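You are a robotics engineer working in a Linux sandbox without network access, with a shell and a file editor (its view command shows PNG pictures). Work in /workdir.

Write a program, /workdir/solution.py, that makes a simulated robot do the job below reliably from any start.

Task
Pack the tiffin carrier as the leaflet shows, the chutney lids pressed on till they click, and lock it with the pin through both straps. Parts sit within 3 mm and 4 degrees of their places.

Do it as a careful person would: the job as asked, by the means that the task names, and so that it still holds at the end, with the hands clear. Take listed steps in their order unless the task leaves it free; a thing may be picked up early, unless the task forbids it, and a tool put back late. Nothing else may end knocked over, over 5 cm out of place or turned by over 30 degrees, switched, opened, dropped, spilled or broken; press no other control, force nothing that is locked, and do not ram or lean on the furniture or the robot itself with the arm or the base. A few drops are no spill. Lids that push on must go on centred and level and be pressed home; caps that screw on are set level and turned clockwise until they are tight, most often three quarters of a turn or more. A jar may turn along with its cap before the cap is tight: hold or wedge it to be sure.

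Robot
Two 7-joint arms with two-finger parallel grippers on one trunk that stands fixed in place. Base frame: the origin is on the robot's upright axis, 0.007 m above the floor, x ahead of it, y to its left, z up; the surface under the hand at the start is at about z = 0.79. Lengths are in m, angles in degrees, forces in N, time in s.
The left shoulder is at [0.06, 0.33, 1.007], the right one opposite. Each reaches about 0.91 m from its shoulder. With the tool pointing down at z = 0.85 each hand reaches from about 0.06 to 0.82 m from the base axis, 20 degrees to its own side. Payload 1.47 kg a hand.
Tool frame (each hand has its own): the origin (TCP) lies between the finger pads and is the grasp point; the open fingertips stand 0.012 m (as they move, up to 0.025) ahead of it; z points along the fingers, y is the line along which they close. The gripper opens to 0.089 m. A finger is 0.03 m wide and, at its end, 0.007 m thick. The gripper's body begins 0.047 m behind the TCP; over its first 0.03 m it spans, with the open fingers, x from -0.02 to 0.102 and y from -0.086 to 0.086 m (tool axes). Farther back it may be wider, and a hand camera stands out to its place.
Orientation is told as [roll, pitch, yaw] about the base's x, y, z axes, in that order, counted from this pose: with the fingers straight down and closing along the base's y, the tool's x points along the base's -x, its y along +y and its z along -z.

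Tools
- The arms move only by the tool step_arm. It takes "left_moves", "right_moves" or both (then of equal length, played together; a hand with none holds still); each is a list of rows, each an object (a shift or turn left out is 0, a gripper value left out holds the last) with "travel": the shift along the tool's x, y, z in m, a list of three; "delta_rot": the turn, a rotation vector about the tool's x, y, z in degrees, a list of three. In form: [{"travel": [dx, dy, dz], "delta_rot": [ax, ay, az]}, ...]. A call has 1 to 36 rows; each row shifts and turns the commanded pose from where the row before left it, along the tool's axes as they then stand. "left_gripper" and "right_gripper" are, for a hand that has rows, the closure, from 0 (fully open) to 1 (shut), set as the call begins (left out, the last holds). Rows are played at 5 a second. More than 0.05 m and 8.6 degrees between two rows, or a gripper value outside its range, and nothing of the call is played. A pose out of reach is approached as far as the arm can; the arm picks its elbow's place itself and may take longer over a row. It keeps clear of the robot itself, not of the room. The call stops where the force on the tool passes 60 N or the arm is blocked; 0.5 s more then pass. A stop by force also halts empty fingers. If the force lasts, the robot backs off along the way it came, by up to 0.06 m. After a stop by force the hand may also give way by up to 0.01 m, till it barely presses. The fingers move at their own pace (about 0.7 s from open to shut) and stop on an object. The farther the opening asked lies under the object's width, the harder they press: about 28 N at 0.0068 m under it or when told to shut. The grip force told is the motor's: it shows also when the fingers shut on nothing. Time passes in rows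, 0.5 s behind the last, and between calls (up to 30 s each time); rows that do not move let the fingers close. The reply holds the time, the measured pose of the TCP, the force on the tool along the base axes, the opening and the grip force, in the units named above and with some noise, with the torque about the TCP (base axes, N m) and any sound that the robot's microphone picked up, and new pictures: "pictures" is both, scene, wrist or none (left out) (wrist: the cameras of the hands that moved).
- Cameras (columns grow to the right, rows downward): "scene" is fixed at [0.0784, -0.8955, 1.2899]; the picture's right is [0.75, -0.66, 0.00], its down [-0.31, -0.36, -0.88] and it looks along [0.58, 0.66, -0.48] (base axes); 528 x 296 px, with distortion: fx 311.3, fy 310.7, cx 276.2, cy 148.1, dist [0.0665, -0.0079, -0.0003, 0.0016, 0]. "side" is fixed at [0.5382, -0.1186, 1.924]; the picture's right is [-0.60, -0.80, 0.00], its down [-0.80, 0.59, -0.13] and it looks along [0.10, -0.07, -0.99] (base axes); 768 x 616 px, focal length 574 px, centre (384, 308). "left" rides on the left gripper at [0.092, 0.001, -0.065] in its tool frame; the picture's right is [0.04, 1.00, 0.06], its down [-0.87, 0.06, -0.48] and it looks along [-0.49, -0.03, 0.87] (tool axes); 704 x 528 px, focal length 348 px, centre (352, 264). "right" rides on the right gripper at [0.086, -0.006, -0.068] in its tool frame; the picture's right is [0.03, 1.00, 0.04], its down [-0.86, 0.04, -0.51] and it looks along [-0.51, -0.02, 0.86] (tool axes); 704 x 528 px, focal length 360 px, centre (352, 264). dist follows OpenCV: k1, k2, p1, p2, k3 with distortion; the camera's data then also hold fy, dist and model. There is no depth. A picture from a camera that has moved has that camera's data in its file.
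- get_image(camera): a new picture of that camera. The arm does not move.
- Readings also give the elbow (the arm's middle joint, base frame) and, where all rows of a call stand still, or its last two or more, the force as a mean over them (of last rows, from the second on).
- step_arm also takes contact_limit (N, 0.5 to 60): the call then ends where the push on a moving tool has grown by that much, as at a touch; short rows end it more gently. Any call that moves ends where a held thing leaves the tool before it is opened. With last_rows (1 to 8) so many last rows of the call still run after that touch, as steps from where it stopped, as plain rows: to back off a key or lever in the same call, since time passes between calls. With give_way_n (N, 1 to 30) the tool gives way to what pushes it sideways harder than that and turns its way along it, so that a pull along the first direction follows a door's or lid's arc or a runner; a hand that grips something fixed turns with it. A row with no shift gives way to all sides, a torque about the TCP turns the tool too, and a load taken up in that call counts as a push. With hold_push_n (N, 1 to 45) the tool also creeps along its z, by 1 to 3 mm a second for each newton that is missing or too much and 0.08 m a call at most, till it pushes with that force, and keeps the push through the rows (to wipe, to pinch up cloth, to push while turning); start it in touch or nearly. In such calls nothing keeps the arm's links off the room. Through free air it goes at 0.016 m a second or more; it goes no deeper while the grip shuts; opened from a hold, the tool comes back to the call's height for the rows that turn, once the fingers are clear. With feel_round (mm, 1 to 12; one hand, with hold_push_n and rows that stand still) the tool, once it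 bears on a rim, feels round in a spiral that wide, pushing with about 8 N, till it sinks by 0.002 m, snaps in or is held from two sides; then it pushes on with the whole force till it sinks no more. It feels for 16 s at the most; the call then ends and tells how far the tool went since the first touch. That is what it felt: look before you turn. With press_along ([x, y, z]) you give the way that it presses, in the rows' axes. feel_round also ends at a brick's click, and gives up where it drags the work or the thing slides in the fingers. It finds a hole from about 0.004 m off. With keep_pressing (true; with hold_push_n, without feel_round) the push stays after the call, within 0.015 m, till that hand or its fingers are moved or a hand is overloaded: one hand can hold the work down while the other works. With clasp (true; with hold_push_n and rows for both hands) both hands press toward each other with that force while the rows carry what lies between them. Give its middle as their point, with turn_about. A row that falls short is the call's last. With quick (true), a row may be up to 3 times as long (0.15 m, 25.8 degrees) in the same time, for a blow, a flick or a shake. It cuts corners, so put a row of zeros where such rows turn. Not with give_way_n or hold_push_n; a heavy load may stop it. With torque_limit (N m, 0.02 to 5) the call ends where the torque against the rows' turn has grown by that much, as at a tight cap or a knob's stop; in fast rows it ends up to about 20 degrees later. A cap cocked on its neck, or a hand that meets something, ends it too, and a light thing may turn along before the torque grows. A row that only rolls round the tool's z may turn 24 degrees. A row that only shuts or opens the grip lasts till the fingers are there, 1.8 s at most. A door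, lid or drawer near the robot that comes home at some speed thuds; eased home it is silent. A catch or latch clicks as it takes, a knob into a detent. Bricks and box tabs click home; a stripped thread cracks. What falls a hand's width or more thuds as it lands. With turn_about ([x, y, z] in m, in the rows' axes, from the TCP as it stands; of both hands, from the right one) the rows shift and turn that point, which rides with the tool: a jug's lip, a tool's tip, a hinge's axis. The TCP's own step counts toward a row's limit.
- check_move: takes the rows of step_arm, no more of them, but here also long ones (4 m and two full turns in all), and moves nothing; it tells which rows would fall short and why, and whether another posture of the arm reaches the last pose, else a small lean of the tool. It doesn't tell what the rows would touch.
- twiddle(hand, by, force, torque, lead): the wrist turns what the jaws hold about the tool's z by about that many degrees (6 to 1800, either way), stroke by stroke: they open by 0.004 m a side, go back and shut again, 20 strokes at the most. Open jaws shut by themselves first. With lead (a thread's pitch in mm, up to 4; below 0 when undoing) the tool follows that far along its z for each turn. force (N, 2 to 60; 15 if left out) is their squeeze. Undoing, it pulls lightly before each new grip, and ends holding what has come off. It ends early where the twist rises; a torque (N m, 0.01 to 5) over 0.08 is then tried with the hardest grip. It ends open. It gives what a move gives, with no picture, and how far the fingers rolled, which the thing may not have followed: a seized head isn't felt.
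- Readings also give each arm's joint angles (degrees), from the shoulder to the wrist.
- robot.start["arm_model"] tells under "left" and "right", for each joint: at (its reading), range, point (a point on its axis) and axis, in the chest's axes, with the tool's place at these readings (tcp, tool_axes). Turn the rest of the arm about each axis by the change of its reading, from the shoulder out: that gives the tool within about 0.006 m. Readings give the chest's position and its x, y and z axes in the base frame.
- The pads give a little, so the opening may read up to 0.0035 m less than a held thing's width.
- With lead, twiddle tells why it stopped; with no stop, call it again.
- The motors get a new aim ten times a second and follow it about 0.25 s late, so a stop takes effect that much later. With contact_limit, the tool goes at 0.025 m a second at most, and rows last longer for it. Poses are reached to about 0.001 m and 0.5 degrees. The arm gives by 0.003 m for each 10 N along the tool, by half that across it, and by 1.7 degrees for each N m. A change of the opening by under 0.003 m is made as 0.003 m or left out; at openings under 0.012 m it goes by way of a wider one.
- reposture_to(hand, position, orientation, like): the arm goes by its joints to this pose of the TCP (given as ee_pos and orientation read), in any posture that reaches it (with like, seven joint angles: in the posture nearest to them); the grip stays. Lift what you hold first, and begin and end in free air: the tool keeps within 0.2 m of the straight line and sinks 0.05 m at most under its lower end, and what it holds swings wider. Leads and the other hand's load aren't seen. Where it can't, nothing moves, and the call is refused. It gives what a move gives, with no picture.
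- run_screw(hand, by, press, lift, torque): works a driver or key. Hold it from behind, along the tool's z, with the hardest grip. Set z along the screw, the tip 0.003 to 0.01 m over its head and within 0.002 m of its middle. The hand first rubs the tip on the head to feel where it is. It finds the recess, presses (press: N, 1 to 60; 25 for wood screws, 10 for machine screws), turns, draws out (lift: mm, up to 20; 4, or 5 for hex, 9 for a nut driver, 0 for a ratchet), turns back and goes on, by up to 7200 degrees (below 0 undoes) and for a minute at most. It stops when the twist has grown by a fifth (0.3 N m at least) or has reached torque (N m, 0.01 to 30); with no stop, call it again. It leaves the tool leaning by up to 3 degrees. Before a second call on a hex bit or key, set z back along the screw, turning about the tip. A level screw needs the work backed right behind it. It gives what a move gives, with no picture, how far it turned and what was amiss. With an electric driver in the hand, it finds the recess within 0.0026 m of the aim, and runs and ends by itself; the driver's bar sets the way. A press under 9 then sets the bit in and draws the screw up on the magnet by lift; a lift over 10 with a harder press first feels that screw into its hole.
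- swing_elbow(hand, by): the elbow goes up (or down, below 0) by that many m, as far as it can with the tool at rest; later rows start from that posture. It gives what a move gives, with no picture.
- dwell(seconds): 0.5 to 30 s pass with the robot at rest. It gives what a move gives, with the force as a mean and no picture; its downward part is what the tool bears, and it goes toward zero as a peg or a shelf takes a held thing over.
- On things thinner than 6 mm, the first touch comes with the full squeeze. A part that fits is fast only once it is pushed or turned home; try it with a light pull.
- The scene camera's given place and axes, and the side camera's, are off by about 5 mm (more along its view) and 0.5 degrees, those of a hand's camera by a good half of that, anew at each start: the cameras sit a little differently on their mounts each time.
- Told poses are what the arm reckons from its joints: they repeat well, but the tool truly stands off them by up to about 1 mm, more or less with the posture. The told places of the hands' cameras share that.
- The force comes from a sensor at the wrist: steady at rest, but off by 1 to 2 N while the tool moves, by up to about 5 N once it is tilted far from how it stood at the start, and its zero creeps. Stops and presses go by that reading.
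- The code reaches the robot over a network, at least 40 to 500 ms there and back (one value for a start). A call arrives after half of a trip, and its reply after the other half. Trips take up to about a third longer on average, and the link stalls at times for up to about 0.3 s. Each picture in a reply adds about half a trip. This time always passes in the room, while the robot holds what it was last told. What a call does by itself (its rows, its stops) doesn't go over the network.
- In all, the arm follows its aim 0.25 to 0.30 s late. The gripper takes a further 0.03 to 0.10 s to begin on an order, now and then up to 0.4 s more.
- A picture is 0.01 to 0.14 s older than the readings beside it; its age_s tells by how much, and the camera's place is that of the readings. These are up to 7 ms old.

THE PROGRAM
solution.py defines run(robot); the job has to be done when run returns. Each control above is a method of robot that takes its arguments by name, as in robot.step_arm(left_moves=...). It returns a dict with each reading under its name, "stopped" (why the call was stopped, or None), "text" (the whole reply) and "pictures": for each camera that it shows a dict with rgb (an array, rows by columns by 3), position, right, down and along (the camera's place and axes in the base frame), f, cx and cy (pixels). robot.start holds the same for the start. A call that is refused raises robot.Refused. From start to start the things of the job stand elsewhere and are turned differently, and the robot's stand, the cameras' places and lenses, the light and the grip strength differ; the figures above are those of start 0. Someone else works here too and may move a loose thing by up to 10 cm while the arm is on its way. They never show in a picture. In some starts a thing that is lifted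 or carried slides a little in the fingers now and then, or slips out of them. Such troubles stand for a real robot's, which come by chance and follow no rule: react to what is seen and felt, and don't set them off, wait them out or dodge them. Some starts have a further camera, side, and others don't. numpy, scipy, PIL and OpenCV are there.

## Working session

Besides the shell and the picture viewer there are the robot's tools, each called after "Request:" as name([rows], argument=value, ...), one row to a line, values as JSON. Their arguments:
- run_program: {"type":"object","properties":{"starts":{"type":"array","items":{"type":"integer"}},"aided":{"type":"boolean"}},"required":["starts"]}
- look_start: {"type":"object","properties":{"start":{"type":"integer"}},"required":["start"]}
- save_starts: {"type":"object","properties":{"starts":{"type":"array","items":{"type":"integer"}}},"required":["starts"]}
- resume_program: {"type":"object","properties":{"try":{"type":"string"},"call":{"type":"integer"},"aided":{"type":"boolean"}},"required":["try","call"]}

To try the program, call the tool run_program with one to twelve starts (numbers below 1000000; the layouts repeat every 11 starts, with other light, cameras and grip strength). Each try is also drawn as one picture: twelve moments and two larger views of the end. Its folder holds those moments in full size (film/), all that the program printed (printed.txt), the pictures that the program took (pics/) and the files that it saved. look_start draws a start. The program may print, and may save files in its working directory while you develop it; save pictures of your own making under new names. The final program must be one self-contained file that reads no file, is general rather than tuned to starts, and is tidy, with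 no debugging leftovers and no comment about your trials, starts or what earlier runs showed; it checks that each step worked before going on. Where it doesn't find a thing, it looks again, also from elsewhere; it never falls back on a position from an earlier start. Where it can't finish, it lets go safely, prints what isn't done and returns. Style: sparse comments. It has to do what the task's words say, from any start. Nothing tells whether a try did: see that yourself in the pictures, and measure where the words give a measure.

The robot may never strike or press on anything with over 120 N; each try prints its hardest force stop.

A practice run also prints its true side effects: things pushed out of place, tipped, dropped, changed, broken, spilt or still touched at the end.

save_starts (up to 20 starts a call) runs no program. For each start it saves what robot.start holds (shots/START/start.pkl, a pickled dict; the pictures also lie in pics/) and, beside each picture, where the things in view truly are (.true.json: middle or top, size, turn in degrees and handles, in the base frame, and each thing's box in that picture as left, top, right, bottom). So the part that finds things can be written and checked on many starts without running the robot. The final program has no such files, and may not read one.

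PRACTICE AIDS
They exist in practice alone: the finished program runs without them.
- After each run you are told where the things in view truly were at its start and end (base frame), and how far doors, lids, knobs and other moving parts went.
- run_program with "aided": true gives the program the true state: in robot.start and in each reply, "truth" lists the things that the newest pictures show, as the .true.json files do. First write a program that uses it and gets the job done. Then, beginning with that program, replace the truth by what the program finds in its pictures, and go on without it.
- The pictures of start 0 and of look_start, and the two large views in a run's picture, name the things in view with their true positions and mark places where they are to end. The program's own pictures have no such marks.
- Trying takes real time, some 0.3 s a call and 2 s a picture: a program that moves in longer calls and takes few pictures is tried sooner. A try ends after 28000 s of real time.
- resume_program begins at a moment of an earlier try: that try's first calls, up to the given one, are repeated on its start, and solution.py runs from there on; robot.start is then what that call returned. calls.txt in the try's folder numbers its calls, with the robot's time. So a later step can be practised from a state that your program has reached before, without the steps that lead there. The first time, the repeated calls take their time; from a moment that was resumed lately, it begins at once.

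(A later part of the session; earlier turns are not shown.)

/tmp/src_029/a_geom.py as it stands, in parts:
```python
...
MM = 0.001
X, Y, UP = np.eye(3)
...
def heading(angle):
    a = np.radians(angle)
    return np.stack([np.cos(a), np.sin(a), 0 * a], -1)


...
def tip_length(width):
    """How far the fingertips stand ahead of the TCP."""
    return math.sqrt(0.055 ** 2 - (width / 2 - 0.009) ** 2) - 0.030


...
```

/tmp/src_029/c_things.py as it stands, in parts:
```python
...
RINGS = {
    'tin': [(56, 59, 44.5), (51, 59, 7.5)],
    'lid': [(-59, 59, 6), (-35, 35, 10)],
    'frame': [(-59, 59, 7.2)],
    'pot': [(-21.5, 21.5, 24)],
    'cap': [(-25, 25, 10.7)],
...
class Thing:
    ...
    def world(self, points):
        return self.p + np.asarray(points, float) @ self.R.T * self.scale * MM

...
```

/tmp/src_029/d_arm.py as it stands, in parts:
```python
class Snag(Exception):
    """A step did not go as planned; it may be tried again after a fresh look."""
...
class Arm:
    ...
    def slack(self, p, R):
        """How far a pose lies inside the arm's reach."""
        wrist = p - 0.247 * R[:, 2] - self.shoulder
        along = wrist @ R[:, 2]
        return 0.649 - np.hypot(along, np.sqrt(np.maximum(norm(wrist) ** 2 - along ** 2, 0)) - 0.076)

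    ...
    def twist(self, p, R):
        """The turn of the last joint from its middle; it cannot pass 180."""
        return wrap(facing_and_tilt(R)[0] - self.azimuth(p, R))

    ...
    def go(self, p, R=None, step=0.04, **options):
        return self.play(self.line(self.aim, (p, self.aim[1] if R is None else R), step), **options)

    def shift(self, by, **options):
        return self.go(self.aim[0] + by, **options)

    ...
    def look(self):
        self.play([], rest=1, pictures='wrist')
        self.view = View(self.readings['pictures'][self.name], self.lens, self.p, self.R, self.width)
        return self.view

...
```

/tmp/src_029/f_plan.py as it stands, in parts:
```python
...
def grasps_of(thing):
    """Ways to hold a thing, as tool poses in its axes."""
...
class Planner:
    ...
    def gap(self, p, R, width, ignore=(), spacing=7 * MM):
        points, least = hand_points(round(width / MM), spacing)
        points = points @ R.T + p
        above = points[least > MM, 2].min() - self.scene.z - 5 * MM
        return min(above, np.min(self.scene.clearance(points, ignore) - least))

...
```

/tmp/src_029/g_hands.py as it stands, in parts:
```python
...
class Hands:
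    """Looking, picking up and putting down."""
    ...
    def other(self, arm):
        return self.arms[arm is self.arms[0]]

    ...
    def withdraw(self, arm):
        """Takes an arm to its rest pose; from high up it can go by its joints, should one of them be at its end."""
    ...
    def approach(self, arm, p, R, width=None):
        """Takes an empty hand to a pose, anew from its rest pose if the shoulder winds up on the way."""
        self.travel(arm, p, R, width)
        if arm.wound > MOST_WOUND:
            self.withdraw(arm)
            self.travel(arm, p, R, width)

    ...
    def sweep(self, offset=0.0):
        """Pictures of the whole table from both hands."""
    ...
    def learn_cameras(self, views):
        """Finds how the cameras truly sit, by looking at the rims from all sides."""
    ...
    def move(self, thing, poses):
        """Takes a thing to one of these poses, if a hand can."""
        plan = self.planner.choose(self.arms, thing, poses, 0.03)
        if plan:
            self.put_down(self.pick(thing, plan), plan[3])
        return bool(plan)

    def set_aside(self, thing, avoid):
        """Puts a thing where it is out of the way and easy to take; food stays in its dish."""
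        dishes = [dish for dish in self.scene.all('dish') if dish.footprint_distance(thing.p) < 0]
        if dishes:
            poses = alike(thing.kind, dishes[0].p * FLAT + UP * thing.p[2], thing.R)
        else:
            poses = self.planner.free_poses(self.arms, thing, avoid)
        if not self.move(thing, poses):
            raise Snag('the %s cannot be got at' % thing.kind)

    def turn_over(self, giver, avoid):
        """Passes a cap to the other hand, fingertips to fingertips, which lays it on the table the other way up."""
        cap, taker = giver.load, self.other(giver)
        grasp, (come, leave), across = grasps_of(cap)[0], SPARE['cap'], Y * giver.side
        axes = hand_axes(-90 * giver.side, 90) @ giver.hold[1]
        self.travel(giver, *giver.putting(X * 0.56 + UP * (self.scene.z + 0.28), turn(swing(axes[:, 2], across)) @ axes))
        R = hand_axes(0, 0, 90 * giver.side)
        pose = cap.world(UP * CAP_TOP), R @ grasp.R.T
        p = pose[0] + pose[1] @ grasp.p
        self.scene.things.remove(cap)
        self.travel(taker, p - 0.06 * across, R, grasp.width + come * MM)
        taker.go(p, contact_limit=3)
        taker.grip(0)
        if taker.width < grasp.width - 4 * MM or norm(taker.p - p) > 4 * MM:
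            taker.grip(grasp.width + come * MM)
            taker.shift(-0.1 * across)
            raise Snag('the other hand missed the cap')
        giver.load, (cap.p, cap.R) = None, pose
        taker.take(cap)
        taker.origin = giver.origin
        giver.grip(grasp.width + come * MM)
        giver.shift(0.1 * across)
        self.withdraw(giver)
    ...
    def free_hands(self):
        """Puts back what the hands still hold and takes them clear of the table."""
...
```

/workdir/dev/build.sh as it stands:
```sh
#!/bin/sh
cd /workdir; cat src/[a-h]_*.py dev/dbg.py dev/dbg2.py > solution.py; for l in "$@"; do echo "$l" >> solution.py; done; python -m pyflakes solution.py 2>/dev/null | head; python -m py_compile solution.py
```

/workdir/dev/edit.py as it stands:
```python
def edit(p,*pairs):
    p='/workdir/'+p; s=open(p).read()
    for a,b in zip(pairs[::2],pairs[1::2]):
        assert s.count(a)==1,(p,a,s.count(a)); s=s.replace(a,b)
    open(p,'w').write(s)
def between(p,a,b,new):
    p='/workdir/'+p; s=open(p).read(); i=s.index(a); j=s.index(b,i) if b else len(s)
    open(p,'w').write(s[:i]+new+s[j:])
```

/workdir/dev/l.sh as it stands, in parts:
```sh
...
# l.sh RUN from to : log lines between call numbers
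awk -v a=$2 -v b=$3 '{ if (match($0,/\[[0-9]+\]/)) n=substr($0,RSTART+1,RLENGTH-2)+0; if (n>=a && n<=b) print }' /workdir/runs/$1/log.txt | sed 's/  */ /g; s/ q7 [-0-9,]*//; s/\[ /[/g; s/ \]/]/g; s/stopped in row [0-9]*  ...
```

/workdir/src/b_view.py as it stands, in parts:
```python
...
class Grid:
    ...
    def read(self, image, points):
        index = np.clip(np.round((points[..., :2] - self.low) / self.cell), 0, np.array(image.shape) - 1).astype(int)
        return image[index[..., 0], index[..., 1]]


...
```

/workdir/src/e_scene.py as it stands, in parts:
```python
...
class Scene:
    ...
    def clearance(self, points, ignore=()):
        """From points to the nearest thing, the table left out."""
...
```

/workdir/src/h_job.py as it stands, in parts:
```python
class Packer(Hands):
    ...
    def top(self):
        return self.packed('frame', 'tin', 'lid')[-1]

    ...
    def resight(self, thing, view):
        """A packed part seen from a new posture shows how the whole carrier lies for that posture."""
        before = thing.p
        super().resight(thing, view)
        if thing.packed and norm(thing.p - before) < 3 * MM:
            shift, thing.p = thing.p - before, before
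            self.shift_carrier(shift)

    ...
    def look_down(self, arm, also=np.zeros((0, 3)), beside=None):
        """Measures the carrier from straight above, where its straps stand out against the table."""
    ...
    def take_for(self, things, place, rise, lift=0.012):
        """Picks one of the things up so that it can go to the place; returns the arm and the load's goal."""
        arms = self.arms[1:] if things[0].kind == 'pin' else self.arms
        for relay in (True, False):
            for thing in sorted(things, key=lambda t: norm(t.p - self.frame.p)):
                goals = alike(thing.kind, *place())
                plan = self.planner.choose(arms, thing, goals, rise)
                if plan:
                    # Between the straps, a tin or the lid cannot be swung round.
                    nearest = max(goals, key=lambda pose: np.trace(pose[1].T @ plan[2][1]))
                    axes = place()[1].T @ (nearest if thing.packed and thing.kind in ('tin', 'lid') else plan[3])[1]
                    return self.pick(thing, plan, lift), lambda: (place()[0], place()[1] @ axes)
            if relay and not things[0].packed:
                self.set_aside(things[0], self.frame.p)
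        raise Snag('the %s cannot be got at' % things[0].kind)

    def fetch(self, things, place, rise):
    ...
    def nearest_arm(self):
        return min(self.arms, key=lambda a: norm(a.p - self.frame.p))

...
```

Request:
run_program(starts=[101,102,103,104,105,106,107,108,109,110,111])

```text
start 101: the program ran to its end; ended at 1230 s after 456 calls; force stops 0; side effects: none; picture: runs/030_start101/film.png
truly, at the start (base frame, m): tiffin frame middle [0.733, 0.103, 0.753], turned -94.0 degrees; tiffin tin middle [0.679, 0.257, 0.719], turned -177.0 degrees; tiffin tin middle [0.591, 0.018, 0.719], turned -178.0 degrees; idli middle [0.59, 0.466, 0.71], turned 164.0 degrees; idli middle [0.522, 0.495, 0.71], turned 107.0 degrees; idli middle [0.542, 0.437, 0.71], turned 75.0 degrees; mint chutney pot middle [0.721, -0.067, 0.709], turned -162.0 degrees; tomato chutney pot middle [0.704, -0.192, 0.709], turned -152.0 degrees; tiffin lid middle [0.55, 0.173, 0.72], turned -38.0 degrees; locking pin middle [0.811, -0.101, 0.702], turned -96.0 degrees; chutney pot lid middle [0.637, -0.116, 0.702], turned 174.0 degrees; chutney pot lid middle [0.634, -0.214, 0.702], turned -148.0 degrees; steel idli dish middle [0.564, 0.47, 0.706], turned 177.0 degrees; washing-up liquid middle [0.451, 0.629, 0.803], turned -46.0 degrees
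truly, at the end (base frame, m): tiffin frame middle [0.599, -0.001, 0.752], turned -92.0 degrees; tiffin tin middle [0.6, -0.001, 0.724], turned 88.0 degrees; tiffin tin middle [0.6, -0.001, 0.764], turned 170.0 degrees; idli middle [0.586, 0.024, 0.715], turned -68.0 degrees; idli middle [0.585, -0.025, 0.715], turned 161.0 degrees; idli middle [0.628, -0.001, 0.715], turned -175.0 degrees; mint chutney pot middle [0.571, 0.0, 0.758], turned -4.0 degrees; tomato chutney pot middle [0.627, -0.001, 0.758], turned -174.0 degrees; tiffin lid middle [0.601, -0.001, 0.807], turned -91.0 degrees; locking pin middle [0.599, -0.01, 0.794], turned -91.0 degrees; chutney pot lid middle [0.627, -0.001, 0.768], turned 11.0 degrees; chutney pot lid middle [0.571, 0.0, 0.768], turned -143.0 degrees
Snag: the idli slipped in the fingers
Snag: the pot is not where it was
The carrier is packed and locked.

start 102: the program ran to its end; ended at 1036 s after 405 calls; force stops 0; side effects: none; picture: runs/030_start102/film.png
truly, at the start (base frame, m): tiffin frame middle [0.71, -0.216, 0.847], turned -95.0 degrees; tiffin tin middle [0.563, -0.045, 0.807], turned 160.0 degrees; tiffin tin middle [0.75, -0.053, 0.807], turned 155.0 degrees; idli middle [0.686, 0.21, 0.797], turned 124.0 degrees; idli middle [0.625, 0.262, 0.797], turned -81.0 degrees; idli middle [0.622, 0.19, 0.797], turned 80.0 degrees; mint chutney pot middle [0.595, -0.439, 0.795], turned 145.0 degrees; tomato chutney pot middle [0.551, -0.563, 0.795], turned -160.0 degrees; tiffin lid middle [0.516, -0.23, 0.808], turned -67.0 degrees; locking pin middle [0.708, -0.471, 0.787], turned -145.0 degrees; chutney pot lid middle [0.484, -0.359, 0.787], turned -161.0 degrees; chutney pot lid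 middle [0.463, -0.476, 0.787], turned 139.0 degrees
truly, at the end (base frame, m): tiffin frame middle [0.592, 0.001, 0.847], turned -89.0 degrees; tiffin tin middle [0.592, 0.002, 0.861], turned 160.0 degrees; tiffin tin middle [0.591, 0.001, 0.813], turned 165.0 degrees; idli middle [0.574, 0.03, 0.802], turned -140.0 degrees; idli middle [0.625, 0.002, 0.802], turned 166.0 degrees; idli middle [0.576, -0.028, 0.802], turned -80.0 degrees; mint chutney pot middle [0.56, 0.002, 0.853], turned -154.0 degrees; tomato chutney pot middle [0.623, 0.003, 0.853], turned 173.0 degrees; tiffin lid middle [0.592, 0.001, 0.911], turned -89.0 degrees; locking pin middle [0.592, -0.01, 0.896], turned -89.0 degrees; chutney pot lid middle [0.623, 0.003, 0.865], turned 143.0 degrees; chutney pot lid middle [0.56, 0.002, 0.865], turned 139.0 degrees
Snag: the pot is not where it was
The carrier is packed and locked.

start 103: the program ran to its end; ended at 1472 s after 475 calls; force stops 0; side effects: none; picture: runs/030_start103/film.png
truly, at the start (base frame, m): tiffin frame middle [0.753, -0.176, 0.769], turned -128.0 degrees; tiffin tin middle [0.592, -0.011, 0.733], turned 169.0 degrees; tiffin tin middle [0.575, -0.238, 0.733], turned -175.0 degrees; idli middle [0.773, 0.207, 0.723], turned 17.0 degrees; idli middle [0.684, 0.241, 0.723], turned 97.0 degrees; idli middle [0.705, 0.183, 0.723], turned -104.0 degrees; mint chutney pot middle [0.61, -0.404, 0.722], turned 178.0 degrees; tomato chutney pot middle [0.627, -0.473, 0.722], turned 167.0 degrees; tiffin lid middle [0.76, 0.014, 0.734], turned -72.0 degrees; locking pin middle [0.725, -0.43, 0.714], turned -58.0 degrees; chutney pot lid middle [0.477, -0.396, 0.714], turned 169.0 degrees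; chutney pot lid middle [0.527, -0.483, 0.714], turned 166.0 degrees; cream cleaner middle [0.485, -0.674, 0.813], turned 62.0 degrees; steel idli dish middle [0.723, 0.214, 0.719], turned -166.0 degrees
truly, at the end (base frame, m): tiffin frame middle [0.6, 0.0, 0.769], turned -90.0 degrees; tiffin tin middle [0.651, 0.379, 0.733], turned 139.0 degrees; tiffin tin middle [0.599, 0.0, 0.738], turned -45.0 degrees; idli middle [0.773, 0.207, 0.723], turned 17.0 degrees; idli middle [0.602, -0.037, 0.728], turned 91.0 degrees; idli middle [0.635, 0.01, 0.728], turned -39.0 degrees; mint chutney pot middle [0.61, -0.404, 0.722], turned 178.0 degrees; tomato chutney pot middle [0.627, -0.473, 0.722], turned 167.0 degrees; tiffin lid middle [0.76, 0.014, 0.734], turned -72.0 degrees; locking pin middle [0.725, -0.43, 0.714], turned -58.0 degrees; chutney pot lid middle [0.477, -0.396, 0.714], turned 169.0 degrees; chutney pot lid middle [0.527, -0.483, 0.714], turned 166.0 degrees
Snag: the idli slipped in the fingers
Snag: the idli cannot be got at
Snag: the idli cannot be got at
Snag: the idli cannot be got at
Snag: the idli cannot be got at
Snag: the idli cannot be got at
Snag: the idli cannot be got at
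Snag: the idli cannot be got at
Snag: the idli cannot be got at
Snag: the idli cannot be got at
Snag: the idli cannot be got at
Snag: the idli cannot be got at
Not done: the idlis, the upper tin, the red pot, the green pot, the lid of the red pot, the lid of the green pot, the check of the pots, the lid, the pin

start 104: the program ran to its end; ended at 871 s after 380 calls; force stops 0; side effects: none; picture: runs/030_start104/film.png
truly, at the start (base frame, m): tiffin frame middle [0.741, -0.159, 0.762], turned -117.0 degrees; tiffin tin middle [0.612, 0.008, 0.729], turned 159.0 degrees; tiffin tin middle [0.604, -0.183, 0.729], turned -160.0 degrees; idli middle [0.756, 0.255, 0.72], turned 164.0 degrees; idli middle [0.69, 0.275, 0.72], turned 163.0 degrees; idli middle [0.683, 0.215, 0.72], turned 13.0 degrees; mint chutney pot middle [0.663, -0.266, 0.718], turned -179.0 degrees; tomato chutney pot middle [0.637, -0.416, 0.718], turned 178.0 degrees; tiffin lid middle [0.82, 0.052, 0.729], turned -102.0 degrees; locking pin middle [0.789, -0.339, 0.711], turned -124.0 degrees; chutney pot lid middle [0.609, -0.311, 0.711], turned 144.0 degrees; chutney pot lid middle [0.552, -0.423, 0.711], turned 157.0 degrees; steel idli dish middle [0.711, 0.241, 0.716], turned -179.0 degrees
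truly, at the end (base frame, m): tiffin frame middle [0.611, 0.001, 0.762], turned -90.0 degrees; tiffin tin middle [0.61, 0.001, 0.774], turned 159.0 degrees; tiffin tin middle [0.611, 0.0, 0.733], turned -21.0 degrees; idli middle [0.598, -0.025, 0.724], turned 30.0 degrees; idli middle [0.597, 0.025, 0.724], turned 168.0 degrees; idli middle [0.638, 0.001, 0.724], turned 137.0 degrees; mint chutney pot middle [0.584, 0.001, 0.767], turned 141.0 degrees; tomato chutney pot middle [0.638, 0.001, 0.767], turned 167.0 degrees; tiffin lid middle [0.611, 0.0, 0.816], turned -90.0 degrees; locking pin middle [0.612, -0.008, 0.803], turned -90.0 degrees; chutney pot lid middle [0.638, 0.001, 0.777], turned 144.0 degrees; chutney pot lid middle [0.584, 0.001, 0.777], turned 158.0 degrees
The carrier is packed and locked.

start 105: the program ran to its end; ended at 991 s after 426 calls; force stops 0; side effects: none; picture: runs/030_start105/film.png
truly, at the start (base frame, m): tiffin frame middle [0.755, -0.191, 0.753], turned -112.0 degrees; tiffin tin middle [0.596, 0.001, 0.72], turned 178.0 degrees; tiffin tin middle [0.57, -0.218, 0.72], turned -179.0 degrees; idli middle [0.693, 0.196, 0.711], turned 54.0 degrees; idli middle [0.643, 0.234, 0.711], turned 10.0 degrees; idli middle [0.612, 0.185, 0.711], turned 51.0 degrees; mint chutney pot middle [0.592, -0.477, 0.71], turned 156.0 degrees; tomato chutney pot middle [0.609, -0.349, 0.71], turned -174.0 degrees; tiffin lid middle [0.758, 0.026, 0.721], turned -88.0 degrees; locking pin middle [0.746, -0.346, 0.703], turned -117.0 degrees; chutney pot lid middle [0.504, -0.377, 0.703], turned 165.0 degrees; chutney pot lid middle [0.5, -0.483, 0.703], turned 150.0 degrees; steel idli dish middle [0.652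, 0.2, 0.707], turned 160.0 degrees
truly, at the end (base frame, m): tiffin frame middle [0.592, 0.0, 0.753], turned -90.0 degrees; tiffin tin middle [0.593, 0.0, 0.765], turned 98.0 degrees; tiffin tin middle [0.593, 0.0, 0.725], turned -170.0 degrees; idli middle [0.58, 0.023, 0.716], turned -112.0 degrees; idli middle [0.579, -0.024, 0.716], turned -38.0 degrees; idli middle [0.62, 0.0, 0.716], turned -157.0 degrees; mint chutney pot middle [0.565, 0.001, 0.758], turned 157.0 degrees; tomato chutney pot middle [0.62, 0.0, 0.758], turned -173.0 degrees; tiffin lid middle [0.593, -0.001, 0.806], turned -90.0 degrees; locking pin middle [0.592, -0.008, 0.793], turned -90.0 degrees; chutney pot lid middle [0.62, 0.0, 0.768], turned 126.0 degrees; chutney pot lid middle [0.565, 0.001, 0.768], turned 150.0 degrees
Snag: the idli slipped in the fingers
The carrier is packed and locked.

start 106: the program ran to its end; ended at 1123 s after 500 calls; force stops 0; side effects: none; picture: runs/030_start106/film.png
truly, at the start (base frame, m): tiffin frame middle [0.767, -0.069, 0.815], turned -79.0 degrees; tiffin tin middle [0.74, 0.129, 0.78], turned -171.0 degrees; tiffin tin middle [0.604, -0.125, 0.78], turned -162.0 degrees; idli middle [0.683, 0.372, 0.771], turned 49.0 degrees; idli middle [0.64, 0.415, 0.771], turned -89.0 degrees; idli middle [0.62, 0.35, 0.771], turned 87.0 degrees; mint chutney pot middle [0.648, -0.303, 0.769], turned 175.0 degrees; tomato chutney pot middle [0.636, -0.237, 0.769], turned -175.0 degrees; tiffin lid middle [0.559, 0.03, 0.781], turned -95.0 degrees; locking pin middle [0.728, -0.267, 0.762], turned -62.0 degrees; chutney pot lid middle [0.536, -0.251, 0.762], turned -169.0 degrees; chutney pot lid middle [0.646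, -0.368, 0.762], turned 149.0 degrees
truly, at the end (base frame, m): tiffin frame middle [0.57, 0.02, 0.815], turned -91.0 degrees; tiffin tin middle [0.571, 0.02, 0.828], turned -162.0 degrees; tiffin tin middle [0.571, 0.021, 0.785], turned -171.0 degrees; idli middle [0.557, 0.046, 0.776], turned -176.0 degrees; idli middle [0.556, -0.005, 0.776], turned 51.0 degrees; idli middle [0.601, 0.02, 0.776], turned -139.0 degrees; mint chutney pot middle [0.542, 0.021, 0.821], turned 114.0 degrees; tomato chutney pot middle [0.6, 0.02, 0.821], turned 103.0 degrees; tiffin lid middle [0.572, 0.02, 0.872], turned -91.0 degrees; locking pin middle [0.57, 0.011, 0.858], turned -90.0 degrees; chutney pot lid middle [0.6, 0.02, 0.831], turned -166.0 degrees; chutney pot lid middle [0.542, 0.021, 0.831], turned 148.0 degrees
Snag: the tin slipped in the fingers
Snag: the idli slipped in the fingers
Snag: the pot slipped in the fingers
The carrier is packed and locked.

start 107: the program ran to its end; ended at 1033 s after 403 calls; force stops 0; side effects: none; picture: runs/030_start107/film.png
truly, at the start (base frame, m): tiffin frame middle [0.778, -0.014, 0.864], turned -102.0 degrees; tiffin tin middle [0.574, 0.039, 0.823], turned 174.0 degrees; tiffin tin middle [0.593, -0.124, 0.823], turned -160.0 degrees; idli middle [0.617, 0.376, 0.812], turned 39.0 degrees; idli middle [0.556, 0.449, 0.812], turned -40.0 degrees; idli middle [0.541, 0.373, 0.812], turned 152.0 degrees; mint chutney pot middle [0.649, -0.372, 0.811], turned -175.0 degrees; tomato chutney pot middle [0.659, -0.26, 0.811], turned -178.0 degrees; tiffin lid middle [0.736, 0.177, 0.824], turned -56.0 degrees; locking pin middle [0.775, -0.273, 0.802], turned -126.0 degrees; chutney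 pot lid middle [0.541, -0.259, 0.803], turned 164.0 degrees; chutney pot lid middle [0.554, -0.4, 0.803], turned -164.0 degrees
truly, at the end (base frame, m): tiffin frame middle [0.551, 0.039, 0.864], turned -91.0 degrees; tiffin tin middle [0.55, 0.039, 0.878], turned 155.0 degrees; tiffin tin middle [0.551, 0.04, 0.829], turned -170.0 degrees; idli middle [0.535, 0.068, 0.818], turned 177.0 degrees; idli middle [0.584, 0.039, 0.818], turned -141.0 degrees; idli middle [0.535, 0.011, 0.818], turned -14.0 degrees; mint chutney pot middle [0.517, 0.04, 0.87], turned -176.0 degrees; tomato chutney pot middle [0.584, 0.039, 0.87], turned -158.0 degrees; tiffin lid middle [0.551, 0.038, 0.929], turned -91.0 degrees; locking pin middle [0.551, 0.028, 0.914], turned -90.0 degrees; chutney pot lid middle [0.584, 0.039, 0.883], turned 164.0 degrees; chutney pot lid middle [0.517, 0.04, 0.883], turned -165.0 degrees
Snag: the pot is not where it was
The carrier is packed and locked.

start 108: the program ran to its end; ended at 803 s after 382 calls; force stops 0; side effects: none; picture: runs/030_start108/film.png
truly, at the start (base frame, m): tiffin frame middle [0.751, -0.21, 0.774], turned -88.0 degrees; tiffin tin middle [0.573, -0.045, 0.738], turned 165.0 degrees; tiffin tin middle [0.555, -0.228, 0.738], turned 153.0 degrees; idli middle [0.795, 0.188, 0.728], turned -155.0 degrees; idli middle [0.735, 0.226, 0.728], turned 47.0 degrees; idli middle [0.737, 0.135, 0.728], turned -96.0 degrees; mint chutney pot middle [0.576, -0.515, 0.727], turned 178.0 degrees; tomato chutney pot middle [0.493, -0.339, 0.727], turned 149.0 degrees; tiffin lid middle [0.774, -0.037, 0.739], turned -84.0 degrees; locking pin middle [0.713, -0.412, 0.719], turned -101.0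 degrees; chutney pot lid middle [0.593, -0.394, 0.72], turned -149.0 degrees; chutney pot lid middle [0.495, -0.47, 0.72], turned 129.0 degrees; washing-up liquid middle [0.413, -0.685, 0.821], turned -56.0 degrees; steel tumbler middle [0.588, 0.165, 0.761], turned -79.0 degrees
truly, at the end (base frame, m): tiffin frame middle [0.581, -0.058, 0.774], turned -91.0 degrees; tiffin tin middle [0.582, -0.058, 0.787], turned 174.0 degrees; tiffin tin middle [0.582, -0.058, 0.743], turned -158.0 degrees; idli middle [0.566, -0.083, 0.733], turned 89.0 degrees; idli middle [0.566, -0.031, 0.733], turned 67.0 degrees; idli middle [0.612, -0.058, 0.733], turned 13.0 degrees; mint chutney pot middle [0.552, -0.057, 0.78], turned 166.0 degrees; tomato chutney pot middle [0.609, -0.058, 0.78], turned 138.0 degrees; tiffin lid middle [0.582, -0.058, 0.833], turned -91.0 degrees; locking pin middle [0.581, -0.068, 0.818], turned -91.0 degrees; chutney pot lid middle [0.609, -0.058, 0.791], turned -150.0 degrees; chutney pot lid middle [0.552, -0.057, 0.791], turned 127.0 degrees
The carrier is packed and locked.

start 109: the program ran to its end; ended at 993 s after 379 calls; force stops 0; side effects: none; picture: runs/030_start109/film.png
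truly, at the start (base frame, m): tiffin frame middle [0.734, -0.198, 0.753], turned -102.0 degrees; tiffin tin middle [0.578, -0.077, 0.716], turned 156.0 degrees; tiffin tin middle [0.571, -0.25, 0.716], turned -173.0 degrees; idli middle [0.716, 0.253, 0.706], turned -74.0 degrees; idli middle [0.656, 0.265, 0.706], turned -41.0 degrees; idli middle [0.64, 0.199, 0.706], turned -3.0 degrees; mint chutney pot middle [0.641, -0.371, 0.704], turned 148.0 degrees; tomato chutney pot middle [0.616, -0.472, 0.704], turned 158.0 degrees; tiffin lid middle [0.746, -0.004, 0.717], turned -60.0 degrees; locking pin middle [0.727, -0.406, 0.697], turned -73.0 degrees; chutney pot lid middle [0.514, -0.345, 0.697], turned 151.0 degrees; chutney pot lid middle [0.494, -0.445, 0.697], turned 150.0 degrees; steel idli dish middle [0.677, 0.226, 0.702], turned 179.0 degrees
truly, at the end (base frame, m): tiffin frame middle [0.59, 0.0, 0.753], turned -90.0 degrees; tiffin tin middle [0.59, 0.0, 0.767], turned 124.0 degrees; tiffin tin middle [0.59, 0.0, 0.721], turned -43.0 degrees; idli middle [0.575, -0.027, 0.711], turned 130.0 degrees; idli middle [0.573, 0.028, 0.711], turned -52.0 degrees; idli middle [0.623, 0.0, 0.711], turned 137.0 degrees; mint chutney pot middle [0.559, 0.0, 0.759], turned 128.0 degrees; tomato chutney pot middle [0.619, 0.0, 0.759], turned 148.0 degrees; tiffin lid middle [0.59, 0.001, 0.814], turned -90.0 degrees; locking pin middle [0.592, -0.009, 0.799], turned -90.0 degrees; chutney pot lid middle [0.619, 0.0, 0.771], turned 102.0 degrees; chutney pot lid middle [0.559, 0.0, 0.771], turned 150.0 degrees
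The carrier is packed and locked.

start 110: the program ran to its end; ended at 1205 s after 533 calls; force stops 0; side effects: none; picture: runs/030_start110/film.png
truly, at the start (base frame, m): tiffin frame middle [0.745, -0.217, 0.861], turned -119.0 degrees; tiffin tin middle [0.858, -0.017, 0.819], turned 169.0 degrees; tiffin tin middle [0.539, -0.267, 0.819], turned 173.0 degrees; idli middle [0.719, 0.178, 0.807], turned -27.0 degrees; idli middle [0.656, 0.229, 0.807], turned 150.0 degrees; idli middle [0.652, 0.135, 0.807], turned -97.0 degrees; mint chutney pot middle [0.585, -0.477, 0.805], turned 160.0 degrees; tomato chutney pot middle [0.541, -0.573, 0.805], turned -157.0 degrees; tiffin lid middle [0.568, -0.071, 0.82], turned -87.0 degrees; locking pin middle [0.699, -0.501, 0.797], turned -118.0 degrees; chutney pot lid middle [0.469, -0.426, 0.797], turned 149.0 degrees; chutney pot lid middle [0.433, -0.568, 0.797], turned 149.0 degrees; washing-up liquid middle [0.604, -0.716, 0.911], turned 122.0 degrees
truly, at the end (base frame, m): tiffin frame middle [0.589, 0.0, 0.861], turned -90.0 degrees; tiffin tin middle [0.589, -0.001, 0.825], turned 165.0 degrees; tiffin tin middle [0.59, 0.0, 0.877], turned -166.0 degrees; idli middle [0.572, 0.03, 0.813], turned 108.0 degrees; idli middle [0.625, 0.0, 0.813], turned 27.0 degrees; idli middle [0.571, -0.031, 0.813], turned -55.0 degrees; mint chutney pot middle [0.555, 0.0, 0.868], turned 160.0 degrees; tomato chutney pot middle [0.623, 0.0, 0.868], turned -132.0 degrees; tiffin lid middle [0.59, 0.001, 0.931], turned -90.0 degrees; locking pin middle [0.588, -0.011, 0.914], turned -90.0 degrees; chutney pot lid middle [0.623, 0.0, 0.881], turned 149.0 degrees; chutney pot lid middle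 [0.555, 0.0, 0.881], turned 178.0 degrees
Snag: the idli slipped in the fingers
Snag: the idli slipped in the fingers
Snag: the pot slipped in the fingers
The carrier is packed and locked.

start 111: the program ran to its end; ended at 818 s after 355 calls; force stops 0; side effects: none; picture: runs/030_start111/film.png
truly, at the start (base frame, m): tiffin frame middle [0.718, -0.253, 0.763], turned -99.0 degrees; tiffin tin middle [0.583, -0.081, 0.73], turned -175.0 degrees; tiffin tin middle [0.576, -0.277, 0.73], turned -156.0 degrees; idli middle [0.753, 0.147, 0.721], turned 19.0 degrees; idli middle [0.676, 0.145, 0.721], turned -106.0 degrees; idli middle [0.704, 0.089, 0.721], turned 9.0 degrees; mint chutney pot middle [0.56, -0.548, 0.72], turned 138.0 degrees; tomato chutney pot middle [0.583, -0.438, 0.72], turned 146.0 degrees; tiffin lid middle [0.762, -0.034, 0.731], turned -87.0 degrees; locking pin middle [0.673, -0.476, 0.713], turned -105.0 degrees; chutney pot lid middle [0.526, -0.411, 0.713], turned 167.0 degrees; chutney pot lid middle [0.494, -0.481, 0.713], turned 163.0 degrees; steel idli dish middle [0.717, 0.129, 0.717], turned -178.0 degrees; steel tumbler middle [0.874, 0.236, 0.755], turned 172.0 degrees
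truly, at the end (base frame, m): tiffin frame middle [0.62, 0.0, 0.763], turned -90.0 degrees; tiffin tin middle [0.621, 0.0, 0.775], turned -163.0 degrees; tiffin tin middle [0.621, 0.0, 0.735], turned -57.0 degrees; idli middle [0.607, -0.023, 0.726], turned -106.0 degrees; idli middle [0.607, 0.026, 0.726], turned -136.0 degrees; idli middle [0.649, 0.0, 0.726], turned 115.0 degrees; mint chutney pot middle [0.594, 0.001, 0.768], turned -164.0 degrees; tomato chutney pot middle [0.647, 0.001, 0.768], turned 175.0 degrees; tiffin lid middle [0.621, 0.0, 0.816], turned -90.0 degrees; locking pin middle [0.62, -0.008, 0.803], turned -90.0 degrees; chutney pot lid middle [0.647, 0.001, 0.778], turned 130.0 degrees; chutney pot lid middle [0.594, 0.001, 0.778], turned 164.0 degrees
The carrier is packed and locked.
```

```bash
cd /workdir && ls runs/030_start103/pics | grep png | sed -n '30,52p' | tr '\n' ' '; grep -n dwell runs/030_start103/calls.txt; ls runs/030_start103
```

```text
104_right.png 115_right.png 118_right.png 122_left.png 124_left.png 130_left.png 132_left.png 141_left.png 144_left.png 146_left.png 160_left.png 162_left.png 165_left.png 167_left.png 171_right.png 174_right.png 176_right.png 178_right.png 181_right.png 183_right.png 185_right.png 187_right.png 190_right.png 122:122 321.0 s dwell
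calls.txt
film
film.png
pics
printed.txt
solution.py
```

```bash
cd /workdir && python - <<'E'
import cv2,numpy as np
d='runs/030_start103/pics/'
ims=[cv2.imread(d+n+'.png') for n in ('141_left','181_right')]
cv2.imwrite('v/a.png',np.hstack(ims))
E
sed -n 115,124p runs/030_start103/calls.txt; ls runs/029_start81/state*; grep STATE runs/029_start81/log.txt
```

```text
115 306.4 s step_arm
116 308.4 s step_arm
117 309.2 s step_arm
118 311.3 s step_arm
119 312.4 s step_arm
120 313.4 s step_arm
121 318.8 s step_arm
122 321.0 s dwell
123 322.1 s step_arm
124 323.4 s step_arm
runs/029_start81/state180.pkl
runs/029_start81/state242.pkl
runs/029_start81/state289.pkl
runs/029_start81/state312.pkl
runs/029_start81/state332.pkl
runs/029_start81/state351.pkl
runs/029_start81/state381.pkl
runs/029_start81/state411.pkl
runs/029_start81/state419.pkl
runs/029_start81/state442.pkl
runs/029_start81/state70.pkl
runs/029_start81/state94.pkl
STATE 70 0
STATE 70 1
STATE 94 2
STATE 180 2
STATE 242 2
STATE 289 3
STATE 312 4
STATE 332 5
STATE 351 6
STATE 381 7
STATE 411 8
STATE 419 9
STATE 442 10
```

View /workdir/v/a.png

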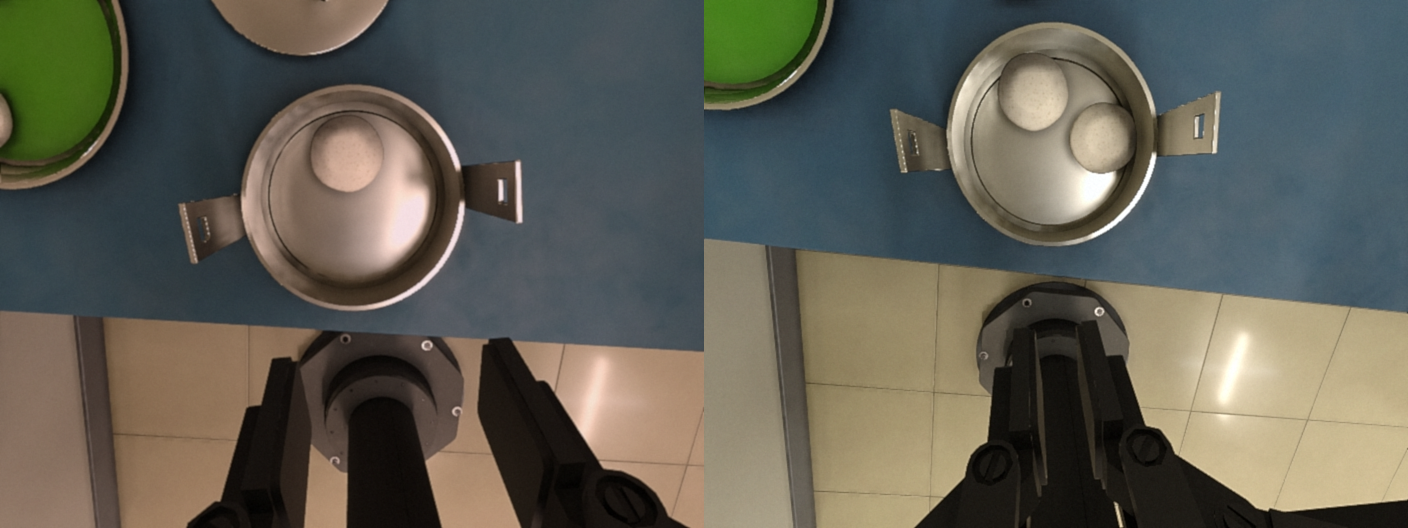

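```bash
cd /workdir && python - <<'E'
exec(open('dev/edit.py').read())
edit('src/g_hands.py', """        if not self.move(thing, poses):
            raise Snag('the %s cannot be got at' % thing.kind)
""", '''        if not self.move(thing, poses):
            self.ease_out(thing)
            raise Snag('the %s was hemmed in' % thing.kind)

    def ease_out(self, thing):
        """Draws a small thing away from what hems it in, with the fingertips resting lightly on its top."""
        if thing.kind not in ('idli', 'pot', 'cap'):
            raise Snag('the %s cannot be got at' % thing.kind)
        (_, radius, top), angles = RINGS[thing.kind][-1], np.arange(0, 360, 15)
        rim = thing.world(heading(angles) * radius + UP * top)
        way = max(heading(angles) * 10 * thing.scale * MM, key=lambda w: self.scene.clearance(rim + w, [thing]).min())
        width = grasps_of(thing)[0].width - 9 * MM if thing.kind == 'pot' else 0
        p = rim.mean(0) + way / 2 + UP * tip_length(width)
        options = [(min(arm.slack(p, R), self.planner.gap(p, R, width, [thing])) - abs(arm.twist(p, R)) / 40 * MM, arm, R)
                   for arm in self.arms for R in map(hand_axes, angles) if abs(arm.twist(p, R)) < 158]
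        room, arm, R = max(options, key=lambda o: o[0])
        if room < -4 * MM:
            raise Snag('the %s cannot be got at' % thing.kind)
        self.withdraw(self.other(arm))
        self.approach(arm, p + UP * 8 * MM, R, width)
        arm.go(p - UP * 4 * MM, step=0.6 * MM, contact_limit=1.5)
        arm.shift(way, step=MM, hold_push_n=3)
        arm.shift(UP * 0.04)
        thing.p = thing.p + way
''')
edit('src/h_job.py', """        for relay in (True, False):
""", """        for last in (False, False, True):
""", """            if relay and not things[0].packed:
                self.set_aside(things[0], self.frame.p)
        raise Snag('the %s cannot be got at' % things[0].kind)
""", """            if last:
                raise Snag('the %s cannot be got at' % things[0].kind)
            if things[0].packed:
                self.ease_out(things[0])
                Hands.resight(self, things[0], self.look_down(self.nearest_arm()))
            else:
                self.set_aside(things[0], self.frame.p)
""")
E
cat > dev/hook_recal.py <<'E'
def HOOK(job):
    keep = job.scene.things
    for a in job.arms: a.lens.error[:] = 0; a.aim = a.p, a.R; a.look()
    job.free_hands(); job.learn_cameras(job.sweep()); job.scene.things = keep
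E
dev/build.sh "MOST_SNAGS = 4" "RESUME='/workdir/runs/029_start81/state180.pkl'" "STOP_AT=3" "SKIP_LOOK=False" "$(cat dev/hook_recal.py)"
```

```text
(no output)
```

Request:
resume_program(try="030_start103", call=122, aided=true)

```text
start 103: the program ran to its end; ended at 1087 s after 225 calls; force stops 0; side effects: none; picture: runs/031_start103/film.png
truly, at the start (base frame, m): tiffin frame middle [0.753, -0.176, 0.769], turned -128.0 degrees; tiffin tin middle [0.592, -0.011, 0.733], turned 169.0 degrees; tiffin tin middle [0.575, -0.238, 0.733], turned -175.0 degrees; idli middle [0.773, 0.207, 0.723], turned 17.0 degrees; idli middle [0.684, 0.241, 0.723], turned 97.0 degrees; idli middle [0.705, 0.183, 0.723], turned -104.0 degrees; mint chutney pot middle [0.61, -0.404, 0.722], turned 178.0 degrees; tomato chutney pot middle [0.627, -0.473, 0.722], turned 167.0 degrees; tiffin lid middle [0.76, 0.014, 0.734], turned -72.0 degrees; locking pin middle [0.725, -0.43, 0.714], turned -58.0 degrees; chutney pot lid middle [0.477, -0.396, 0.714], turned 169.0 degrees; chutney pot lid middle [0.527, -0.483, 0.714], turned 166.0 degrees; cream cleaner middle [0.485, -0.674, 0.813], turned 62.0 degrees; steel idli dish middle [0.723, 0.214, 0.719], turned -166.0 degrees
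truly, at the end (base frame, m): tiffin frame middle [0.598, 0.0, 0.769], turned -90.0 degrees; tiffin tin middle [0.651, 0.379, 0.733], turned 139.0 degrees; tiffin tin middle [0.596, -0.001, 0.738], turned -46.0 degrees; idli middle [0.773, 0.207, 0.723], turned 17.0 degrees; idli middle [0.569, -0.027, 0.728], turned 69.0 degrees; idli middle [0.616, 0.022, 0.728], turned -40.0 degrees; mint chutney pot middle [0.61, -0.404, 0.722], turned 178.0 degrees; tomato chutney pot middle [0.627, -0.473, 0.722], turned 167.0 degrees; tiffin lid middle [0.76, 0.014, 0.734], turned -72.0 degrees; locking pin middle [0.725, -0.43, 0.714], turned -58.0 degrees; chutney pot lid middle [0.477, -0.396, 0.714], turned 169.0 degrees; chutney pot lid middle [0.527, -0.483, 0.714], turned 166.0 degrees
Snag: the idli cannot be got at
Snag: the idli is not where it was
Snag: the idli is not where it was
Snag: the idli cannot be got at
Not done: the idlis, the upper tin, the red pot, the green pot, the lid of the red pot, the lid of the green pot, the check of the pots, the lid, the pin
```

```bash
cd /workdir && sed -n '/===== the idlis/,$p' runs/031_start103/log.txt | cut -c1-170 | sed 's/q7 [-0-9,]*//; s/ M \[[^]]*\]//' | awk '/> free_hands/{s=1} /===== the idlis/{s=0} !s' | grep -v "look v\|^    down" | head -70
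```

```text
===== the idlis
> pack_idlis [77]
> pack [77] idli [ 0.  28.   8.1]
> in_place [77] idli  1.9000
  [78] t538 l n6 [ 0.5468 -0.0061  0.9063] err [-0.5 -0.1  0.2] 0.1 F [-0.1 -0.3 -0. ] w 13.7/0.2    
    fit idli any 0.43 moved [ 1.3 -0.7  0. ] [0. 0. 0.] TRUTH d [ -3.5 -11.5   1.2] tilt 0.0/0 v032
< in_place True
> pack [79] idli [-24.2487 -14.       8.1   ]
> fetch [79] (idli)  0.0607
> ease_out [79] idli
  [80] t559 l n12 [0.6305 0.0147 0.7713] err [-0.3  0.2 -0.1] 0.3 F [ 0.3 -0.2 -0.6] w 0.0/23.2    
  [81] t563 l n20 [0.6307 0.0148 0.7628] err [-0.1  0.3  3.4] 0.1 F [0.3 0.4 0.8] w 0.0/22.3  1.5 TOUCH 
  [82] t566 l n12 [0.6226 0.0219 0.7624] err [-0.3 -0.7 -0.4] 0.1 F [ 0.4 -0.4  2.5] w 0.0/22.5    
  [83] t567 l n2 [0.6226 0.0226 0.8013] err [-0.2  0.2 -1.4] 0.0 F [ 0.2  0.1 -0.1] w 0.0/23.1    
  [84] t570 l n9 [0.5506 0.0206 0.9047] err [-0.9  0.1 -1.4] 0.3 F [-0.2 -0.   0.1] w 0.0/22.6    
    fit idli any 0.92 moved [-0.6 -0.6  0. ] [0. 0. 0.] TRUTH d [1.  0.7 0.3] tilt 4.1/0 v033
    fit idli any 0.92 moved [-0.1 -0.1  0. ] [0. 0. 0.] TRUTH d [1.  0.7 0.3] tilt 4.1/0 v033
> ease_out [85] idli
  [86] t591 l n9 [0.6221 0.0218 0.7709] err [ 0.3 -0.3 -0.5] 0.0 F [ 0.2  0.2 -0.5] w 0.0/23.0    
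  [87] t595 l n20 [0.6219 0.0213 0.7631] err [ 0.1 -0.8  3.7] 0.0 F [0.1 0.  0.2] w 0.0/22.4  1.5 TOUCH 
  [88] t598 l n12 [0.614  0.0271 0.7625] err [ 1.7  0.3 -0.6] 0.1 F [ 0.4 -0.5  3.2] w 0.0/22.8    
  [89] t599 l n2 [0.6126 0.0275 0.8009] err [-0.2  0.6 -2. ] 0.0 F [-0.1  0.3 -0.4] w 0.0/22.5    
  [90] t601 l n8 [0.5503 0.0211 0.9046] err [-0.1 -0.2 -1.4] 0.1 F [-0.2  0.1 -0.2] w 0.0/22.8    
    fit idli any 0.94 moved [-0.6 -1.4  0. ] [0. 0. 0.] TRUTH d [ 0.8 -0.2  0.3] tilt 4.1/0 v034
    fit idli any 0.94 moved [-1.6 -0.9  0. ] [0. 0. 0.] TRUTH d [ 0.8 -0.2  0.3] tilt 4.1/0 v034
< SNAG fetch the idli cannot be got at
< SNAG pack the idli cannot be got at
< SNAG pack_idlis the idli cannot be got at
===== the idlis
> pack_idlis [121]
> pack [121] idli [ 0.  28.   8.1]
> in_place [121] idli  1.9000
  [122] t701 l n6 [ 0.5461 -0.0044  0.9059] err [ 0.6  0.2 -0.1] 0.0 F [ 0.2 -0.4 -0.2] w 14.1/0.0    
    fit idli any 0.29 moved [0.2 0.1 0. ] [0. 0. 0.] TRUTH d [ 12.8 -24.6   1.2] tilt 0.0/0 v047
    fit idli any 0.28 moved [-0.  0.  0.] [0. 0. 0.] TRUTH d [ 12.8 -24.6   1.2] tilt 0.0/0 v047
    fit idli any 0.26 moved [-0. -0.  0.] [0. 0. 0.] TRUTH d [ 12.8 -24.6   1.2] tilt 0.0/0 v047
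    fit idli any 0.51 moved [-0.9 -0.3  0. ] [0. 0. 0.] TRUTH d [ 22.  -29.9   1.2] tilt 0.0/0 v047
< in_place False
> ease_out [123] idli
  [124] t727 l n21 [0.3991 0.46   1.2197] err [-0.9  0.  -0.3] 0.2 F [-0.1  0.5  0.1] w 14.1/0.1    
  [125] t733 r n25 [ 0.6365 -0.0102  0.7714] err [ 0.3 -0.6 -0.9] 0.1 F [ 0.5  0.5 -0.2] w 0.0/22.4    
  [126] t737 r n19 [ 0.6361 -0.0111  0.7602] err [-0.1 -1.5 -0.1] 0.1 F [0.3 0.3 0.4] w 0.0/22.1  1.5  
  [127] t740 r n11 [ 0.6315 -0.0205  0.7471] err [  0.8  -1.  -13.2] 0.3 F [1.1 0.9 2.9] w 0.0/21.9    
  SHORT t: 740.1 | left_ee_pos: [0.3992, 0.4605, 1.2197] | left_orientation: [0.1, 19.8, -164.9] | left_wrist_force: [-0.1, 0.0, 0.1] | left_moment: [-0.02, -0.02, -0.02]
  [128] t741 r n2 [ 0.6305 -0.0211  0.7852] err [-1.  -0.6 -1.9] 0.0 F [0.5 0.4 0.2] w 0.0/22.2    
  [129] t744 r n10 [ 0.5204 -0.0349  0.8997] err [-0.8 -1.3 -1.2] 0.3 F [0.  0.4 0.2] w 0.0/22.7    
    fit idli any 0.49 moved [ 0.4 -0.5  0. ] [0. 0. 0.] TRUTH d [ 17.7 -40.    1.2] tilt 0.0/0 v048
    fit idli any 0.44 moved [-0.1  0.   0. ] [0. 0. 0.] TRUTH d [ 17.6 -40.    1.2] tilt 0.0/0 v048
    fit idli any 0.46 moved [0.9 0.1 0. ] [0. 0. 0.] TRUTH d [ 17.7 -39.9   1.2] tilt 0.0/0 v048
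    fit idli any 0.46 moved [-0. -0.  0.] [0. 0. 0.] TRUTH d [ 17.6 -40.    1.2] tilt 0.0/0 v048
< SNAG pack the idli is not where it was
< SNAG pack_idlis the idli is not where it was
===== the idlis
> pack_idlis [161]
> pack [161] idli [ 0.  28.   8.1]
> in_place [161] idli  1.9000
  [162] t830 l n6 [ 0.5456 -0.0051  0.906 ] err [ 0.2  0.4 -0.4] 0.1 F [ 0.2 -0.4 -0.1] w 14.1/0.1    
    fit idli any 0.44 moved [-0.1  2.4  0. ] [0. 0. 0.] TRUTH d [ 15.8 -35.9   1.2] tilt 0.0/0 v061
< in_place False
> ease_out [163] idli
  [164] t851 l n21 [0.3991 0.46   1.2199] err [-0.9  0.  -0.1] 0.3 F [ 0.2  0.6 -0. ] w 14.1/0.1    
  [165] t857 r n23 [ 0.6312 -0.0165  0.7736] err [2.2 0.2 1.3] 0.4 F [ 0.9  0.6 -0.2] w 0.0/22.7    
  [166] t862 r n22 [ 0.6295 -0.0173  0.76  ] err [ 0.5 -0.6 -0.3] 0.1 F [0.8 0.8 0.2] w 0.0/23.0  1.5  
  [167] t864 r n11 [ 0.6215 -0.0263  0.7447] err [  0.1  -1.6 -15.5] 0.1 F [0.6 0.3 0.4] w 0.0/22.2    
  SHORT t: 864.5 | left_ee_pos: [0.3994, 0.4603, 1.2201] | left_orientation: [0.2, 20.1, -165.1] | left_wrist_force: [0.2, -0.1, -0.2] | left_moment: [0.02, 0.02, -0.02] 
  [168] t866 r n2 [ 0.6208 -0.0255  0.7847] err [-0.7  0.8 -0. ] 0.0 F [0.3 0.3 0.2] w 0.0/22.2    
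  [169] t868 r n9 [ 0.5208 -0.0341  0.9013] err [0.2 0.6 0.7] 0.1 F [-0.1  0.3  0.4] w 0.0/22.9    
    fit idli any 0.54 moved [-0.   0.9  0. ] [0. 0. 0.] TRUTH d [  8.8 -42.9   1.2] tilt 0.0/0 v062
    fit idli any 0.53 moved [0.1 0.4 0. ] [0. 0. 0.] TRUTH d [  8.4 -42.4   1.2] tilt 0.0/0 v062
> ease_out [170] idli
```

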